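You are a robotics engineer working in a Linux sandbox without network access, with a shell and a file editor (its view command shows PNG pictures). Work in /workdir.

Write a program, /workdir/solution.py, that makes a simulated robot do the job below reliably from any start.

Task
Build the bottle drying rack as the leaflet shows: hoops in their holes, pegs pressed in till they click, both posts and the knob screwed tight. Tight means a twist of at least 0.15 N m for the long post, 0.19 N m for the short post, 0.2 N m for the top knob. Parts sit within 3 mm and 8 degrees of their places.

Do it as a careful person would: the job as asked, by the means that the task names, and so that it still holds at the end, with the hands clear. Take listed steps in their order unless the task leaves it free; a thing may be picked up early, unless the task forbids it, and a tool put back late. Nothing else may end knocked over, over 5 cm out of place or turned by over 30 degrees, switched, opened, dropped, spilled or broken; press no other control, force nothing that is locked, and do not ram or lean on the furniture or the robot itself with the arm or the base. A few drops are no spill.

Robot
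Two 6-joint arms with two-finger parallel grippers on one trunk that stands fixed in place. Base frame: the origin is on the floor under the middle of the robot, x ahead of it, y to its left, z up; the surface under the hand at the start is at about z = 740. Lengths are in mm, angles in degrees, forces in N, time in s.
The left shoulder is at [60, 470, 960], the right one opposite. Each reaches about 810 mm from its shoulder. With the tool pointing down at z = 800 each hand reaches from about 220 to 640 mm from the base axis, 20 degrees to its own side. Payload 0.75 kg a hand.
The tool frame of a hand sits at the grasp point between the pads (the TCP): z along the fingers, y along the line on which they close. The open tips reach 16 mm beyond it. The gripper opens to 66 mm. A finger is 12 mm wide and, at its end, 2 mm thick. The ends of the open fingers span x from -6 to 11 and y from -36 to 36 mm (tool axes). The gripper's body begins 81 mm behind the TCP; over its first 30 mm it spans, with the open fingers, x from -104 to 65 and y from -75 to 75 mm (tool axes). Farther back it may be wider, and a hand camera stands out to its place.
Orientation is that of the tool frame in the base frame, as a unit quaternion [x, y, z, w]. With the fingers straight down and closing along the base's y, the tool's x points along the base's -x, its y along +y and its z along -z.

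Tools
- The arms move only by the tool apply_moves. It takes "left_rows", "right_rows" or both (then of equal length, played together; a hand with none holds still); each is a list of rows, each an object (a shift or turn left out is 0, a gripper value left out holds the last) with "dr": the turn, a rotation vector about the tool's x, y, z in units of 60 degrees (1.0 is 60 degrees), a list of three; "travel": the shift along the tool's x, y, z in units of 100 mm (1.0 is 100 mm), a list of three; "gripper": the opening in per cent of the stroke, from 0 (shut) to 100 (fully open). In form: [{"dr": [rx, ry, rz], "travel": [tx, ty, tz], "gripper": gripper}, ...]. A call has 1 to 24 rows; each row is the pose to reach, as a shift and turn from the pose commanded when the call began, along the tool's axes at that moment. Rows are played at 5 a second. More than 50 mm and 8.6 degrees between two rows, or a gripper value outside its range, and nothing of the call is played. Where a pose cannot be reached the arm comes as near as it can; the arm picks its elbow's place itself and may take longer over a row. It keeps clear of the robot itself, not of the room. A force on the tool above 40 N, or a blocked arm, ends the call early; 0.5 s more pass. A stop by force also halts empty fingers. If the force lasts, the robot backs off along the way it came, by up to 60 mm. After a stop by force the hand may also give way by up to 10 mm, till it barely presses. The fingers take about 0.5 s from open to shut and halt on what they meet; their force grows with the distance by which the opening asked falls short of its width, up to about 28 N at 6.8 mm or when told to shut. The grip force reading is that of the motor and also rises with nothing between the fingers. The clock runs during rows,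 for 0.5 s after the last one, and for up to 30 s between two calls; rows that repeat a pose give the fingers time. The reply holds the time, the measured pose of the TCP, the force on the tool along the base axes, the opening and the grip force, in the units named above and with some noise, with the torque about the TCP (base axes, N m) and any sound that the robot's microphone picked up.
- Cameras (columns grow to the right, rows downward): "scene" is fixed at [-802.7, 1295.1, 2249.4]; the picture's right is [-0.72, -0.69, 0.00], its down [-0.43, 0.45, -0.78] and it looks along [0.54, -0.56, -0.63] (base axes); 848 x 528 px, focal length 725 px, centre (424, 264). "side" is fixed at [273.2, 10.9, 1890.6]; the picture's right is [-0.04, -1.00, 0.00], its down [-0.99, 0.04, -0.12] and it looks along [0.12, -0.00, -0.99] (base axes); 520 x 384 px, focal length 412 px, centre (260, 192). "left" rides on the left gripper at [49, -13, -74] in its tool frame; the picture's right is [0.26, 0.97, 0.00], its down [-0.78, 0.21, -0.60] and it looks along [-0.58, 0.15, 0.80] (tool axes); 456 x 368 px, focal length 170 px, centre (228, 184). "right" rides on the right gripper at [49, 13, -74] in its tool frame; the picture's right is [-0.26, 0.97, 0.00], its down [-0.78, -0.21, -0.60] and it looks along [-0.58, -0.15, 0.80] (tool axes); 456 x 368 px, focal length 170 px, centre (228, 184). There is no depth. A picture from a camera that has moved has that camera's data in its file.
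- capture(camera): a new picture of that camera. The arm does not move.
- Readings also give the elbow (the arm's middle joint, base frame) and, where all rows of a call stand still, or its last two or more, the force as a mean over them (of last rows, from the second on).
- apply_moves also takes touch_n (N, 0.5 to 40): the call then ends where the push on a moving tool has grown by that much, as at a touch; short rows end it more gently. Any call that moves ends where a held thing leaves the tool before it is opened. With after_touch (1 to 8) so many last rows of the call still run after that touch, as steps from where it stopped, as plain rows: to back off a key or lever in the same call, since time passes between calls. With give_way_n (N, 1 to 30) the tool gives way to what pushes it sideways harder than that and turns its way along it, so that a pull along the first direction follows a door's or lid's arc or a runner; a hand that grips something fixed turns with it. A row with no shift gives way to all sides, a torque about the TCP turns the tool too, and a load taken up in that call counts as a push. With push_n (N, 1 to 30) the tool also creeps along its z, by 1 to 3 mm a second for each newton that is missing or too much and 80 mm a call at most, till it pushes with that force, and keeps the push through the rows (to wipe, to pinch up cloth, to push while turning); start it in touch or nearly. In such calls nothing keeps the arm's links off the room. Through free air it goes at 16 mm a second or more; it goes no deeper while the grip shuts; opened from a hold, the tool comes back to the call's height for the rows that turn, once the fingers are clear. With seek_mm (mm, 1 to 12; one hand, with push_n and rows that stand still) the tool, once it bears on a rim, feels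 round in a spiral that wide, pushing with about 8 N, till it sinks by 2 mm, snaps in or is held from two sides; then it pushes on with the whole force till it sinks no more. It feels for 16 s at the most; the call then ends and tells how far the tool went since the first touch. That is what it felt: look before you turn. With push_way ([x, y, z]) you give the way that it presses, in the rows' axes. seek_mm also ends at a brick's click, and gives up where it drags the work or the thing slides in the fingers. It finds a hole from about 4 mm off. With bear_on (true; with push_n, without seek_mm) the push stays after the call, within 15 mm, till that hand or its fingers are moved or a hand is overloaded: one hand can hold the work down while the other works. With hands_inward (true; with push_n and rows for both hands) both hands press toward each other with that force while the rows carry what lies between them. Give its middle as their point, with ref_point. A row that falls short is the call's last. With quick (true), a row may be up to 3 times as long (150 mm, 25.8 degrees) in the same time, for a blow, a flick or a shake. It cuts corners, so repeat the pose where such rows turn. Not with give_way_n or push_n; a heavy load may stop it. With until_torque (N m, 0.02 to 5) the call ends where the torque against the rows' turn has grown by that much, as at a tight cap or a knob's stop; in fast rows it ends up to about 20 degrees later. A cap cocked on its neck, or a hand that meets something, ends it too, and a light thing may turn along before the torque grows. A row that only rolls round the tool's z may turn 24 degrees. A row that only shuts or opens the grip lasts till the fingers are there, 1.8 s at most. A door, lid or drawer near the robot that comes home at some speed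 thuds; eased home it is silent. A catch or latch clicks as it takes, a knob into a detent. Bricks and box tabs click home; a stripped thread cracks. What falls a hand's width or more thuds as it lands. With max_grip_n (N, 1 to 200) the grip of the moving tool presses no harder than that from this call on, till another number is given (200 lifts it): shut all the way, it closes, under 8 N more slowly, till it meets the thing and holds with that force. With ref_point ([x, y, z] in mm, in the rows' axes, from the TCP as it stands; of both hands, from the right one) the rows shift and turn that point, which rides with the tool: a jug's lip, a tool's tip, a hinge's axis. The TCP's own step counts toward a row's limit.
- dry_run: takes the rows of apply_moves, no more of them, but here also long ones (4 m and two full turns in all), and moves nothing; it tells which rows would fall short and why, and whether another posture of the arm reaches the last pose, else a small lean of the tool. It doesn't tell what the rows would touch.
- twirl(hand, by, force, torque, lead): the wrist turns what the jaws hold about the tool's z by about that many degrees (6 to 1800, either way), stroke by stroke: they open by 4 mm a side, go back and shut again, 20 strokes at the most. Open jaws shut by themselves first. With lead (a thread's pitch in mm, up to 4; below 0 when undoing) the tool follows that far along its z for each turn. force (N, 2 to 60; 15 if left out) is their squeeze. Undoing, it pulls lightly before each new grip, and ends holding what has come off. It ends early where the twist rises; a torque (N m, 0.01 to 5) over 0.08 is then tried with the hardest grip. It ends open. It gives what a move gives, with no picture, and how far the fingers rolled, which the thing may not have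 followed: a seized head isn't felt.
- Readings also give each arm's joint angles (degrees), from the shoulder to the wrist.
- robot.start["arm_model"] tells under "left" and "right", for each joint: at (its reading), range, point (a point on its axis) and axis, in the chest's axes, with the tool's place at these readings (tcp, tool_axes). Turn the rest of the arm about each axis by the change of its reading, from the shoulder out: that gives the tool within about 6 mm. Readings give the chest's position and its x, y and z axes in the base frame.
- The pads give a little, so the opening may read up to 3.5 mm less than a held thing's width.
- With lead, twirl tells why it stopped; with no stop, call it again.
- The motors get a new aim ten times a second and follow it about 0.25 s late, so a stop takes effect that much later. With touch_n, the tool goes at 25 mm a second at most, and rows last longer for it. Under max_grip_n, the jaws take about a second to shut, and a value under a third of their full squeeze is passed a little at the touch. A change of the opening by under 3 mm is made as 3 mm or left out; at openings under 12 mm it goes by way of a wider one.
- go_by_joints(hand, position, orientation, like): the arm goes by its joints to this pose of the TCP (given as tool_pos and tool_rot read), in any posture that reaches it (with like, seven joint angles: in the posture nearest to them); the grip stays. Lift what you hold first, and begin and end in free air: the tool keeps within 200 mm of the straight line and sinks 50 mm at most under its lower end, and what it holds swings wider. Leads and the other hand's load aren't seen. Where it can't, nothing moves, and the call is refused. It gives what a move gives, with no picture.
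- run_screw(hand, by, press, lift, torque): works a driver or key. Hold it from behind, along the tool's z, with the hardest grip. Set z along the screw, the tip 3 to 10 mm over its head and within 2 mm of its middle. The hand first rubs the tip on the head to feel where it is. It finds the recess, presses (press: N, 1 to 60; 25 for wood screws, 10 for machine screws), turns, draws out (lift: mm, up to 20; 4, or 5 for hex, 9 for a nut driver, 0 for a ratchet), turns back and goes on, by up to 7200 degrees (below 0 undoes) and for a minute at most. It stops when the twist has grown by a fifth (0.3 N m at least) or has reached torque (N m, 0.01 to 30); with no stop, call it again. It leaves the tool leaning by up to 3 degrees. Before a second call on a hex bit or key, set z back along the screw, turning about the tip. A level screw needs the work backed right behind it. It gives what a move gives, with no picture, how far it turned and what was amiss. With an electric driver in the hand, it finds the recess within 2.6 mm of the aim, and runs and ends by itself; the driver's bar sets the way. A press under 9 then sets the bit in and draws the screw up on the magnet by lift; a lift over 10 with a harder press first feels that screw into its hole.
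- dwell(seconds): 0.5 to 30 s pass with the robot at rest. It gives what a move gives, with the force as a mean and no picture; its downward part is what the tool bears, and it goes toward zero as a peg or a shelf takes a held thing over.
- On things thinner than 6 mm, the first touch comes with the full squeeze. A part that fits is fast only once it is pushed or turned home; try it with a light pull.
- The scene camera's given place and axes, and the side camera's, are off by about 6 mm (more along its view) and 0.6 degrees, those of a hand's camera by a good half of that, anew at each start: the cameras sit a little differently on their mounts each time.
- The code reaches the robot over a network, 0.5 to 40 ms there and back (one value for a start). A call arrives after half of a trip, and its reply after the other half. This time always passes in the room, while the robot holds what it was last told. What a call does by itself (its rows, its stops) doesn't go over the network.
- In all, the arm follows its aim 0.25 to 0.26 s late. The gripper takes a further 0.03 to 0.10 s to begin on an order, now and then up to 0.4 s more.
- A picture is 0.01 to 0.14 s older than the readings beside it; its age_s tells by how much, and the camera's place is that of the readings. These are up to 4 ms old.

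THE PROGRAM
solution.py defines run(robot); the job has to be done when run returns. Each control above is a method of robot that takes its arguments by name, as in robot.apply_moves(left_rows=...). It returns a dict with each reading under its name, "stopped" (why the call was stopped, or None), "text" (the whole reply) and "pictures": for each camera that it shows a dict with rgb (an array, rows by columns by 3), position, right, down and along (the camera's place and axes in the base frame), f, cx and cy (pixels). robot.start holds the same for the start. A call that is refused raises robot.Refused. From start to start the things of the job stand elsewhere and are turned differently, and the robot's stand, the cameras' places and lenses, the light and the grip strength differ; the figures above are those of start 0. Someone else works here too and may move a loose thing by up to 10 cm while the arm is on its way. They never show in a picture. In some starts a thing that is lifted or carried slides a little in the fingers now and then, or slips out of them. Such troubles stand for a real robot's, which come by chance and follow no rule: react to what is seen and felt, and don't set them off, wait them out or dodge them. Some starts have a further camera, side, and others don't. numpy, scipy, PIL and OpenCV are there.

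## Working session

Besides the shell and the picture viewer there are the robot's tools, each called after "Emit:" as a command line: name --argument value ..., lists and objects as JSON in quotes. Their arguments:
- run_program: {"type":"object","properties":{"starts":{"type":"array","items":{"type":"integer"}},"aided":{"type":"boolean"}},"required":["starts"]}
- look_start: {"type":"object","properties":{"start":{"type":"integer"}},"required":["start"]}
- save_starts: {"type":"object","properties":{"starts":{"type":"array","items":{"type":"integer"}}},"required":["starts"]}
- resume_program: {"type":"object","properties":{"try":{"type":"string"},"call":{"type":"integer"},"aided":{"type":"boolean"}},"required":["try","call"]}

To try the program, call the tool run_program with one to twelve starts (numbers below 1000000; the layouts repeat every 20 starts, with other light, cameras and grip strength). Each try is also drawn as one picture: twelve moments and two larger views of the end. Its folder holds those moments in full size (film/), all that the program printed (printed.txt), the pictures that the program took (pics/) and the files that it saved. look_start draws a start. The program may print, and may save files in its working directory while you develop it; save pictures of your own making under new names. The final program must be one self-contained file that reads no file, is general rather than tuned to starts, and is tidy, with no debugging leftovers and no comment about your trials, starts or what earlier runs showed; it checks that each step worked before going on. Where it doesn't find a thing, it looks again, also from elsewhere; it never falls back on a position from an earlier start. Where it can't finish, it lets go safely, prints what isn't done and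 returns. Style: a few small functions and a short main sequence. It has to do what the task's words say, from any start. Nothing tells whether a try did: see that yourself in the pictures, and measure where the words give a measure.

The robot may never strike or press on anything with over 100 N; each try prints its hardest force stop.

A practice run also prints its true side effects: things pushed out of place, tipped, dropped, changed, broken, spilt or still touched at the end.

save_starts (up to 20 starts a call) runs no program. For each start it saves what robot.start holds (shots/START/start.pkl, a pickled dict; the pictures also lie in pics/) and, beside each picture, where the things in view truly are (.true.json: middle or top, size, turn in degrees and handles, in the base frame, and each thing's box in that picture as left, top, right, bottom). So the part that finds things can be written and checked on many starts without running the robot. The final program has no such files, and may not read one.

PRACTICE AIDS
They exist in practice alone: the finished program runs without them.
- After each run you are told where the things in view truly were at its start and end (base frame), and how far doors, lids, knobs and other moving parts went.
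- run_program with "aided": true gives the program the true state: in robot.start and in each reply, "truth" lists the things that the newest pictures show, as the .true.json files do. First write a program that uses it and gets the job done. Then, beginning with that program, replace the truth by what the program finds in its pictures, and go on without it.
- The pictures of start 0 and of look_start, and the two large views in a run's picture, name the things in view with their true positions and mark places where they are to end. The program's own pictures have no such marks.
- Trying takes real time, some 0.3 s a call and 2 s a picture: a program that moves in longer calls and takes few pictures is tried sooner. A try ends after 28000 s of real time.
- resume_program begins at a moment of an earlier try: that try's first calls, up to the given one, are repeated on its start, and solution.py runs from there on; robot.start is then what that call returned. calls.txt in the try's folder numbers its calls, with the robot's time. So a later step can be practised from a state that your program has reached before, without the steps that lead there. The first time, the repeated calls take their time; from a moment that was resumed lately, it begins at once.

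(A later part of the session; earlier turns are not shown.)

View /workdir/runs/016_start108/film.png

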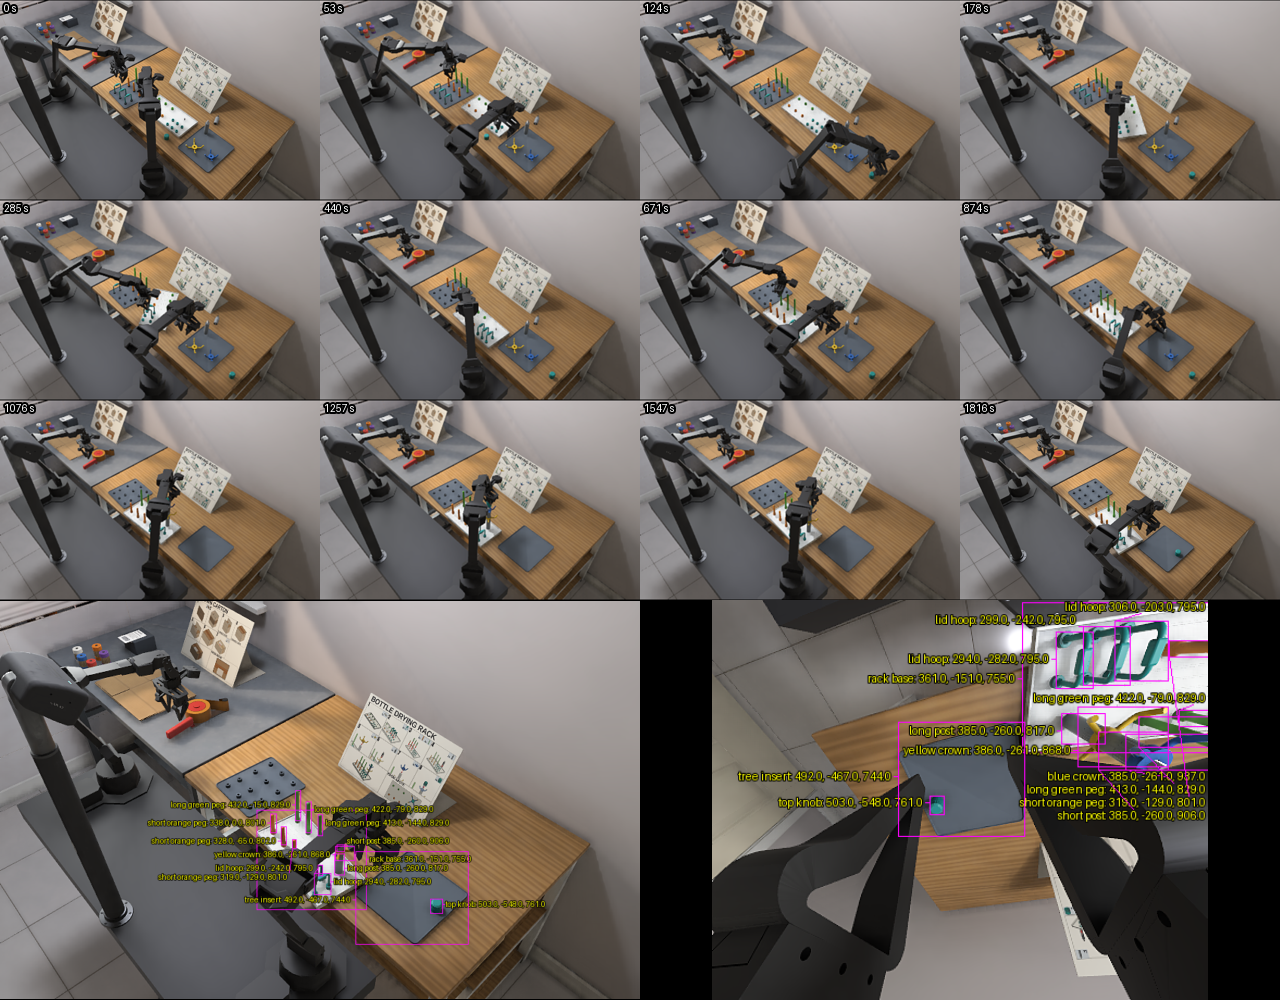

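```bash
cd /workdir && wc -l src/* dev/*.py
```

```text
    93 src/10_geometry.py
   146 src/20_shapes.py
   208 src/30_vision.py
    67 src/35_search.py
   163 src/40_arm.py
    88 src/45_calibration.py
   156 src/50_world.py
   240 src/60_handling.py
    70 src/62_survey.py
   167 src/65_base.py
   161 src/70_steps.py
    72 src/80_main.py
     7 dev/build.py
    26 dev/dims.py
    30 dev/ds.py
     5 dev/ed.py
    14 dev/g0.py
    43 dev/g1.py
    25 dev/g2.py
    31 dev/g3.py
    28 dev/g4.py
    29 dev/g5.py
    25 dev/g6.py
    28 dev/g7.py
    37 dev/g8.py
    31 dev/head0.py
    87 dev/hooks.py
    32 dev/k0.py
    19 dev/k1.py
    21 dev/k2.py
    25 dev/k3.py
    14 dev/k4.py
    16 dev/k5.py
  1631 dev/lib.py
     2 dev/mk.py
    13 dev/mont.py
    10 dev/o1.py
    11 dev/o10.py
     7 dev/o11.py
    14 dev/o12.py
    28 dev/o13.py
    19 dev/o2.py
    15 dev/o3.py
    16 dev/o4.py
    31 dev/o5.py
    29 dev/o6.py
    13 dev/o7.py
    12 dev/o8.py
    23 dev/o9.py
    48 dev/off.py
    27 dev/p0.py
    17 dev/p1.py
    26 dev/p2.py
     8 dev/q.py
    40 dev/rp.py
    14 dev/s1.py
    11 dev/s2.py
    25 dev/s3.py
    22 dev/st.py
    17 dev/summ.py
    77 dev/t.py
     0 dev/t0.py
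    21 dev/t_a1.py
    15 dev/t_e1.py
     9 dev/t_e2.py
    24 dev/t_e3.py
    29 dev/t_e4.py
    36 dev/t_m1.py
    48 dev/t_m2.py
    20 dev/t_servo.py
    25 dev/t_servo2.py
     6 dev/t_survey.py
    15 dev/top.py
   131 dev/v0.py
  4789 total
```

```bash
cd /workdir && cat src/10_geometry* src/20_shapes* src/30_vision*
```

```text
"""Builds the bottle drying rack: hoops, pegs, then the tower of posts, crowns and knob.

Each arm first calibrates itself on the rack base. Things are found by their colours and
measured by fitting the outlines of simple models to the hand cameras' pictures.
Lengths are in mm, angles in degrees, poses are 4 x 4 matrices.
"""
import copy
import functools
import itertools

import cv2
import numpy as np
from numpy.linalg import inv, norm
from scipy.optimize import least_squares
from scipy.spatial import ConvexHull, cKDTree
from scipy.spatial.transform import Rotation

TABLE = 740.0
UP = np.array([0.0, 0.0, 1.0])


class Trouble(Exception):
    """A step did not work out."""


class Moved(Trouble):
    """A thing is not where it was last seen."""

    def __init__(self, thing):
        super().__init__(f"the {thing} is not where it was seen")
        self.thing = thing


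# ------------------------------------------------------------------ geometry

def shift(x=0.0, y=0.0, z=0.0):
    pose = np.eye(4)
    pose[:3, 3] = x, y, z
    return pose


def turn(x=0.0, y=0.0, z=0.0):
    pose = np.eye(4)
    pose[:3, :3] = cv2.Rodrigues(np.radians([x, y, z]))[0]
    return pose


def to_pose(six):
    return shift(*six[:3]) @ turn(*six[3:])


def to_six(pose):
    return np.r_[pose[:3, 3], Rotation.from_matrix(pose[:3, :3]).as_rotvec(degrees=True)]


def carry(pose, points):
    return np.asarray(points, float) @ pose[:3, :3].T + pose[:3, 3]


def bearing(vector):
    return np.degrees(np.arctan2(vector[1], vector[0]))


def lean(pose):
    """The angle between a pose's z axis and the vertical."""
    return np.degrees(np.arccos(np.clip(pose[2, 2], -1, 1)))


def wrap(angle, period=360):
    return (angle + period / 2) % period - period / 2


def between(start, goal, share):
    """The pose a share of the way along the straight line from start to goal."""
    return start @ to_pose(share * to_six(inv(start) @ goal))


def line(start, goal, pace):
    """Poses along the straight line to the goal, at most pace and 6.5 degrees apart."""
    change = to_six(inv(start) @ goal)
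    count = int(max(norm(change[:3]) / pace, norm(change[3:]) / 6.5)) + 1
    return [between(start, goal, (i + 1) / count) for i in range(count)]


def downward(heading, tilt=0.0, roll=0.0):
    """Fingers down, tipped by tilt toward the heading, then rolled about themselves."""
    return turn(z=heading) @ turn(y=180 - tilt) @ turn(z=roll)


def ramp(value, zero, one):
    return np.clip((value - zero) / (one - zero), 0, 1)


# ------------------------------------------------------------------ shapes
# A shape is a list of convex pieces, each (corner points, colour).

FLAT = ("white", "slate", "paper")
PLAIN = ("grey", "steel")
FLOOR, RIM, SOCKET_TOP = 18.0, 22.4, 30.0
BASE_HALF = (180.0, 90.0)
HOOP_SLOTS = [(x, -47.0) for x in (60.0, 100.0, 140.0)]
PEG_SLOTS = {colour: [(x, y) for x in (-15.0, -80.0, -145.0)]
             for colour, y in (("orange", -45.0), ("green", 50.0))}
STUD = (105.0, 40.0)
PIN = 12.0
PEG_LENGTH = {"orange": 87.0, "green": 142.0}
POST_BODY = {"long post": 95.0, "short post": 55.0}
STUD_LENGTH = 24.0
HUB = 14.0
CROWN_ARM = {"yellow": (38.4, 52.6), "blue": (25.1, 38.5)}
MAT_HALF, INSERT_HALF = (126.5, 118.5), (108.5, 126.5)


def rod(start, end, radius, end_radius=None, sides=24):
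    start, end = np.array(start, float), np.array(end, float)
    axis = (end - start) / norm(end - start)
    first = np.cross(axis, [1, 0, 0] if abs(axis[0]) < 0.9 else [0, 1, 0])
    first /= norm(first)
    angles = np.linspace(0, 2 * np.pi, sides, endpoint=False)
    ring = np.outer(np.cos(angles), first) + np.outer(np.sin(angles), np.cross(axis, first))
    return np.r_[start + radius * ring, end + (end_radius or radius) * ring]


def lathe(profile, at=(0.0, 0.0)):
    """The corner points of an upright round piece with these (height, radius) pairs."""
    return np.concatenate([rod((*at, z), (*at, z + 1), radius)[:24] for z, radius in profile])


def block(x, y, z):
    return np.array(list(itertools.product(x, y, z)), float)


def tube(points, radius, colour):
    return [(rod(a, b, radius, sides=12), colour) for a, b in zip(points, points[1:])]


def base_shape():
    tray = np.r_[block((-180, 180), (-90, 90), (6, FLOOR)), block((-179, 179), (-89, 89), [RIM])]
    sockets = [((x, y + side), "teal") for x, y in HOOP_SLOTS for side in (-25, 25)]
    sockets += [(at, colour) for colour, slots in PEG_SLOTS.items() for at in slots]
    return [(tray, "white")] + [(lathe([(FLOOR, 8.8), (SOCKET_TOP, 8.8)], at), colour)
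                                for at, colour in sockets]


def tray_shape(half_x, half_y):
    corners = itertools.product((12 - half_x, half_x - 12), (12 - half_y, half_y - 12))
    return [(np.concatenate([lathe([(2, 12), (9, 12)], at) for at in corners]), "slate")]


def hoop_shape():
    grip = np.r_[block((-5.5, 5.5), (-11, 11), (62, 73)), block((-4.5, 4.5), (-12, 12), (61, 74))]
    pieces = [(grip, "glossy teal")]
    for side in (-1, 1):
        bend = [(0, side * (13.5 + 11.5 * np.cos(a)), 57.5 + 11.5 * np.sin(a))
                for a in np.radians([0, 30, 60, 90])]
        leg = [(0, side * 25, 0), (0, side * 25, PIN + 1), *bend, (0, side * 10, 69)]
        pieces += tube(leg, 3.3, "glossy teal")
    return pieces


def peg_shape(colour):
    dome = [(PEG_LENGTH[colour] - 6 + 6 * np.sin(a), 5.9 * np.cos(a)) for a in (0, .5, 1, 1.4)]
    return [(lathe([(PIN + 3, 6.15)] + dome), colour), (lathe([(PIN, 8.95), (PIN + 3, 8.95)]), colour),
            (lathe([(0, 2.6), (1.5, 3.9), (PIN, 3.9)]), colour)]


def post_shape(name):
    top = POST_BODY[name]
    return [(lathe([(0, 13), (top, 13)]), "grey"),
            (lathe([(top, 4.2), (top + STUD_LENGTH, 4.2)]), "steel")]


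def crown_shape(colour):
    knee, tip = CROWN_ARM[colour]
    pieces = [(lathe([(0, 15.8), (HUB, 15.8)]), colour)]
    for angle in (45, 135, 225, 315):
        arm = carry(turn(z=angle), [(12, 0, 6), (knee, 0, 7), (tip, 0, 30)])
        pieces += tube(arm, 3.2, colour)
    return pieces


def knob_shape():
    return [(lathe([(0, 16), (26, 16), (32, 11)]), "glossy teal")]


def leaflet_shape():
    return [(np.r_[block((0, 3), (-210, 210), [3]), block((150, 153), (-210, 210), [310])], "paper")]


def skin(pieces, spacing):
    """Points all over the surfaces of convex pieces."""
    found = []
    for points in pieces:
        count = int(norm(np.ptp(points, axis=0)) / spacing) + 1
        first, second = np.triu_indices(count + 1)
        weights = np.c_[first, second - first, count - second] / count
        found.append((weights @ points[ConvexHull(points, qhull_options="QJ").simplices]).reshape(-1, 3))
    found = np.concatenate(found)
    return found[np.unique(np.round(found / spacing) @ (1e6, 1e3, 1), return_index=True)[1]]


def finger_pieces(opening):
    """The wedges of the two fingers, then their roots, in the tool frame."""
    wedge = np.r_[block((8.1, -1.8), (0.1, 1.9), [15.9]), block([18.6], (6.6, 24.5), [-36]),
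                  block([-20.1], (5.1, 16), [-36])]
    knuckle = np.r_[wedge[4:], block((27, -29), (7, 30), (-44, -60))]
    root = block((20, -29), (8, 30), (-58, -76))
    return [(piece + [0, opening / 2, 0]) * [1, side, 1]
            for piece in (wedge, knuckle, root) for side in (-1, 1)]


FINGER_SKIN = np.r_[skin(finger_pieces(0)[1:2], 3), skin(finger_pieces(0)[3::2], 8)]
BODY_SKIN = skin([block((-104, 65), (-75, 75), (-81, -111)), block((25, 78), (-38, 38), (-58, -81)),
                  block((-45, 45), (-45, 45), (-111, -240))], 10)


def hand_skin(opening):
    finger = FINGER_SKIN + (0, opening / 2, 0)
    return np.r_[finger, finger * (1, -1, 1), BODY_SKIN]


class Thing:
    """Something on the table. Its pose is None until it is found."""

    def __init__(self, name, shape, pose=None):
        self.name, self.shape, self.pose = name, shape, pose

    def skin(self):
        return np.concatenate([skin([points], 6 if colour in FLAT else 3) for points, colour in self.shape])

    @property
    def place(self):
        return self.pose[:3, 3]

    def __repr__(self):
        return self.name


# ------------------------------------------------------------------ vision

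HUES = {"teal": (150, 198, .2, .45), "green": (70, 140, .2, .5), "orange": (8, 38, .3, .6),
        "yellow": (38, 62, .35, .65), "blue": (205, 240, .2, .35), "wood": (14, 52, .15, .3),
        "olive": (55, 160, .12, .25)}
CAMERA_PLAY = (.5, .5, .5, .15, .15, .15)
STEADY = (.2, .2, .2, .05, .05, .05)
ON_TABLE = (15, 15, .3, .1, .1, 8)
RESTING = (8, 8, 1.5, .3, .3, 8)


class Picture:
    """A hand camera's picture, with the camera's pose and a mask of the hand's own fingers."""

    def __init__(self, data, arm):
        self.data, self.arm, self.joints, self.opening = data, arm, arm.joints, arm.opening
        self.rgb = np.asarray(data["rgb"], np.float32)
        self.hsv = cv2.cvtColor(self.rgb / 255, cv2.COLOR_RGB2HSV)
        self.f, self.centre = data["f"], np.array([data["cx"], data["cy"]]) - 0.5
        self.place()

    def place(self):
        """Takes the camera's pose and the fingers' mask from the arm's calibration."""
        self.pose, self.tints = self.arm.camera(self.joints), {}
        blind = np.zeros(self.rgb.shape[:2], np.uint8)
        for piece in finger_pieces(self.opening):
            seen = carry(inv(self.arm.mount), piece)
            cv2.fillConvexPoly(blind, cv2.convexHull(self.pixels(seen[seen[:, 2] > 5]).astype(np.int32)), 1)
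        blind[-40:] = 1
        self.blind = cv2.dilate(blind, np.ones((3, 3))) > 0

    def pixels(self, points):
        """The pixels of points given in the camera's axes."""
        return points[..., :2] / np.maximum(points[..., 2:], 1) * self.f + self.centre

    def project(self, points):
        return self.pixels(carry(inv(self.pose), points))

    def tint(self, colour):
        """How well each pixel goes with a colour, from 0 to 1."""
        if colour not in self.tints:
            self.tints[colour] = self.match(colour).astype(np.float32)
        return self.tints[colour]

    def match(self, colour):
        hue, strength, light = np.moveaxis(self.hsv, 2, 0)
        if colour in HUES:
            low, high, pale, rich = HUES[colour]
            return (ramp(hue, low - 6, low + 6) * ramp(hue, high + 6, high - 6)
                    * ramp(strength, pale, rich) * ramp(light, .06, .14)
                    * (ramp(self.blueness() - self.arm.cast, .2, .5) if colour == "blue" else 1))
        if colour == "glossy teal":  # its wall mirrors the table
            return np.maximum(self.tint("teal"), self.tint("olive") * ramp(strength, .6, .45))
        if colour == "white":
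            return ramp(strength, .4, .2) * ramp(light, .25, .4)
        if colour == "paper":
            return ramp(strength, .36, .22)
        if colour == "black":
            return ramp(light, .45, .2)
        if colour == "slate":
            return ramp(self.blueness(), -.25, -.1) * ramp(strength, .6, .4)
        blueness = self.blueness() - self.arm.cast
        return ramp(blueness, -.36, -.22) * ramp(blueness, -.02, -.07) * ramp(strength, .45, .3)

    def blueness(self):
        smooth = cv2.GaussianBlur(self.rgb, (0, 0), 0.7) + 2
        return np.log(smooth[..., 2] / smooth[..., 0])


def sample(image, places):
    places = places.astype(np.float32)
    return cv2.remap(image, places[..., 0], places[..., 1], cv2.INTER_LINEAR,
                     borderMode=cv2.BORDER_REPLICATE)


def paint(picture, scene):
    """Draws the scene's pieces from far to near. Returns the drawing and the pieces' hulls."""
    view = inv(picture.pose)
    pieces = [(carry(view @ thing.pose, points), colour, thing)
              for thing in scene for points, colour in thing.shape]
    pieces.sort(key=lambda piece: (piece[1] not in FLAT, -norm(piece[0].mean(0))))
    drawing, hulls = np.full(picture.blind.shape, -1, np.int32), []
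    for points, colour, thing in pieces:
        points = points[points[:, 2] > 8]
        if len(points) > 2:
            pixels = picture.pixels(points)
            order = cv2.convexHull(pixels.astype(np.float32), returnPoints=False)[:, 0]
            cv2.fillConvexPoly(drawing, np.round(pixels[order] * 16).astype(np.int32),
                               len(hulls), shift=4)
            hulls.append((points[order], pixels[order], colour, thing))
    drawing[picture.blind] = len(hulls)
    return drawing, hulls


def trace(points, pixels, size):
    """Evenly spaced points on a hull's outline that lie in the picture, with their normals."""
    sides = np.roll(pixels, -1, 0) - pixels
    lengths = norm(sides, axis=1) + 1e-9
    ends = np.cumsum(lengths)
    along = np.arange(1, ends[-1], 2.5 if ends[-1] < 500 else 5)
    side = np.searchsorted(ends, along)
    share = (1 - (ends[side] - along) / lengths[side])[:, None]
    places = pixels[side] + share * sides[side]
    start, end = points[side], np.roll(points, -1, 0)[side]
    share = share * start[:, 2:] / (share * start[:, 2:] + (1 - share) * end[:, 2:])
    normals = sides[side, ::-1] * [1, -1] / lengths[side, None]
    inside = ((places > 4) & (places < np.array(size[::-1]) - 5)).all(1)
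    return (start + share * (end - start))[inside], places[inside], normals[inside]


def outline(picture, scene, wanted):
    """Where the wanted things' edges should show: {(thing, colour): (points, pixels, normals)}."""
    drawing, hulls = paint(picture, scene)
    colours = np.array([hull[2] for hull in hulls] + ["hand", "room"])
    found = {}
    for index, (points, pixels, colour, thing) in enumerate(hulls):
        if thing in wanted:
            points, places, normals = trace(points, pixels, drawing.shape)
            inner, outer, beyond = (drawing[tuple(np.round(places + d * normals).astype(int).T[::-1])]
                                    for d in (-1, 1.5, 3))
            shows = ((inner == index) & (outer < index) & (beyond < len(hulls))
                     & (colours[outer] != colour) & (colours[beyond] != colour))
            if shows.any():
                found.setdefault((thing, colour), []).append(
                    np.c_[carry(picture.pose, points), places, normals][shows])
    return {key: np.split(np.concatenate(rows), [3, 5], axis=1) for key, rows in found.items()}


def find_edges(picture, colour, places, normals, reach):
    """How far along each normal the colour ends, and whether it clearly does."""
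    steps = np.arange(-reach - 2, reach + 2.1, 0.5)
    lines = places[:, None] + steps[None, :, None] * normals[:, None]
    profile = sample(picture.rgb, lines)
    contrast = norm(profile[:, 2:-6] - profile[:, 6:-2], axis=2)
    tint = sample(picture.tint(colour), lines)
    drop = tint[:, 1:-7] - tint[:, 7:-1]
    if colour in PLAIN:
        score = .4 * drop + .6 * ramp(contrast, 0, 35) + contrast / 600
    else:
        score = drop * (.5 + .5 * ramp(contrast, 0, 40)) + contrast / 1000
    rows = np.arange(len(places))
    best = np.argmax(score * (1 - 0.3 * (steps[4:-4] / reach) ** 2), axis=1)
    near = profile[rows[:, None], best[:, None] + np.arange(9)]
    slopes = np.einsum("nkc,nc->nk", near[:, :-1] - near[:, 1:], near[:, 1] - near[:, 7])
    slopes = np.maximum(slopes, 0) ** 2
    fine = slopes @ (np.arange(8) / 2 - 1.75) / (slopes.sum(1) + 1e-9)
    return steps[4:-4][best] + fine, score[rows, best] > 0.3


def edge_slopes(picture, points, normals, frame):
    """How the points move along their normals, in pixels, per mm and degree of the frame."""
    seen = carry(inv(picture.pose), points)
    depth = seen[:, 2:]
    slope = np.c_[normals, -(normals * seen[:, :2]).sum(1, keepdims=True) / depth] * picture.f / depth
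    slope = slope @ picture.pose[:3, :3].T @ frame[:3, :3]
    return np.c_[slope, np.radians(np.cross(carry(inv(frame), points), slope))]


def fit(pictures, scene, loose, fixed=(), reaches=(8, 5, 3, 2, 2), play=CAMERA_PLAY):
    """Moves the loose things and the cameras till the outlines lie on the pictures' edges.

    loose maps a thing to (frame, doubt): how far it may shift and turn in that frame.
    Returns for each loose or fixed thing the share of its outline that matches, and its length.
    """
    movers = {**loose, **{picture: (picture.pose, play) for picture in pictures}}
    column = {mover: slice(6 * i, 6 * i + 6) for i, mover in enumerate(movers)}
    starts = {mover: inv(frame) @ mover.pose for mover, (frame, _) in movers.items()}
    prior = np.concatenate([doubt for _, doubt in movers.values()]) ** -2.0
    moves = np.zeros(len(prior))
    for reach in reaches:
        rows, misses, tally = [np.zeros((0, len(moves)))], [[]], {t: {} for t in (*loose, *fixed)}
        for picture in pictures:
            for (thing, colour), (points, places, normals) in outline(picture, scene, tally).items():
                miss, clear = find_edges(picture, colour, places, normals, reach)
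                tally[thing].setdefault(colour, []).extend(clear & (abs(miss) < 1))
                slopes = np.zeros((len(miss), len(moves)))
                for mover, sign in ((picture, -1), (thing, 1)):
                    if mover in movers:
                        slopes[:, column[mover]] = sign * edge_slopes(picture, points, normals, movers[mover][0])
                rows.append(slopes[clear])
                misses.append(miss[clear])
        moves += robust_step(np.concatenate(rows), np.concatenate(misses), prior, moves, reach)
        for mover, (frame, _) in movers.items():
            mover.pose = frame @ to_pose(moves[column[mover]]) @ starts[mover]
    return {thing: match_share(list(hits.values())) for thing, hits in tally.items()}


def match_share(groups):
    """The share of an outline that matches, small parts of it counting for more, and its length."""
    lengths = np.array([len(group) for group in groups])
    shares = np.array([np.mean(group) for group in groups])
    return float(shares @ lengths ** 0.5 / max(sum(lengths ** 0.5), 1)), int(lengths.sum())


def robust_step(slopes, misses, prior, moves, reach):
    step = np.zeros(len(moves))
    for scale in np.array([.6, .4, .25, .2]) * reach:
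        weights = 1 / (1 + ((misses - slopes @ step) / scale) ** 2) ** 2 / max(.7, reach / 4) ** 2
        step = np.linalg.solve(slopes.T @ (slopes * weights[:, None]) + np.diag(prior),
                               slopes.T @ (weights * misses) - prior * moves)
    return step


def about(thing, doubt):
    """A thing's doubt, taken about its origin along the room's axes."""
    return {thing: (shift(*thing.pose[:3, 3]), doubt)}
```

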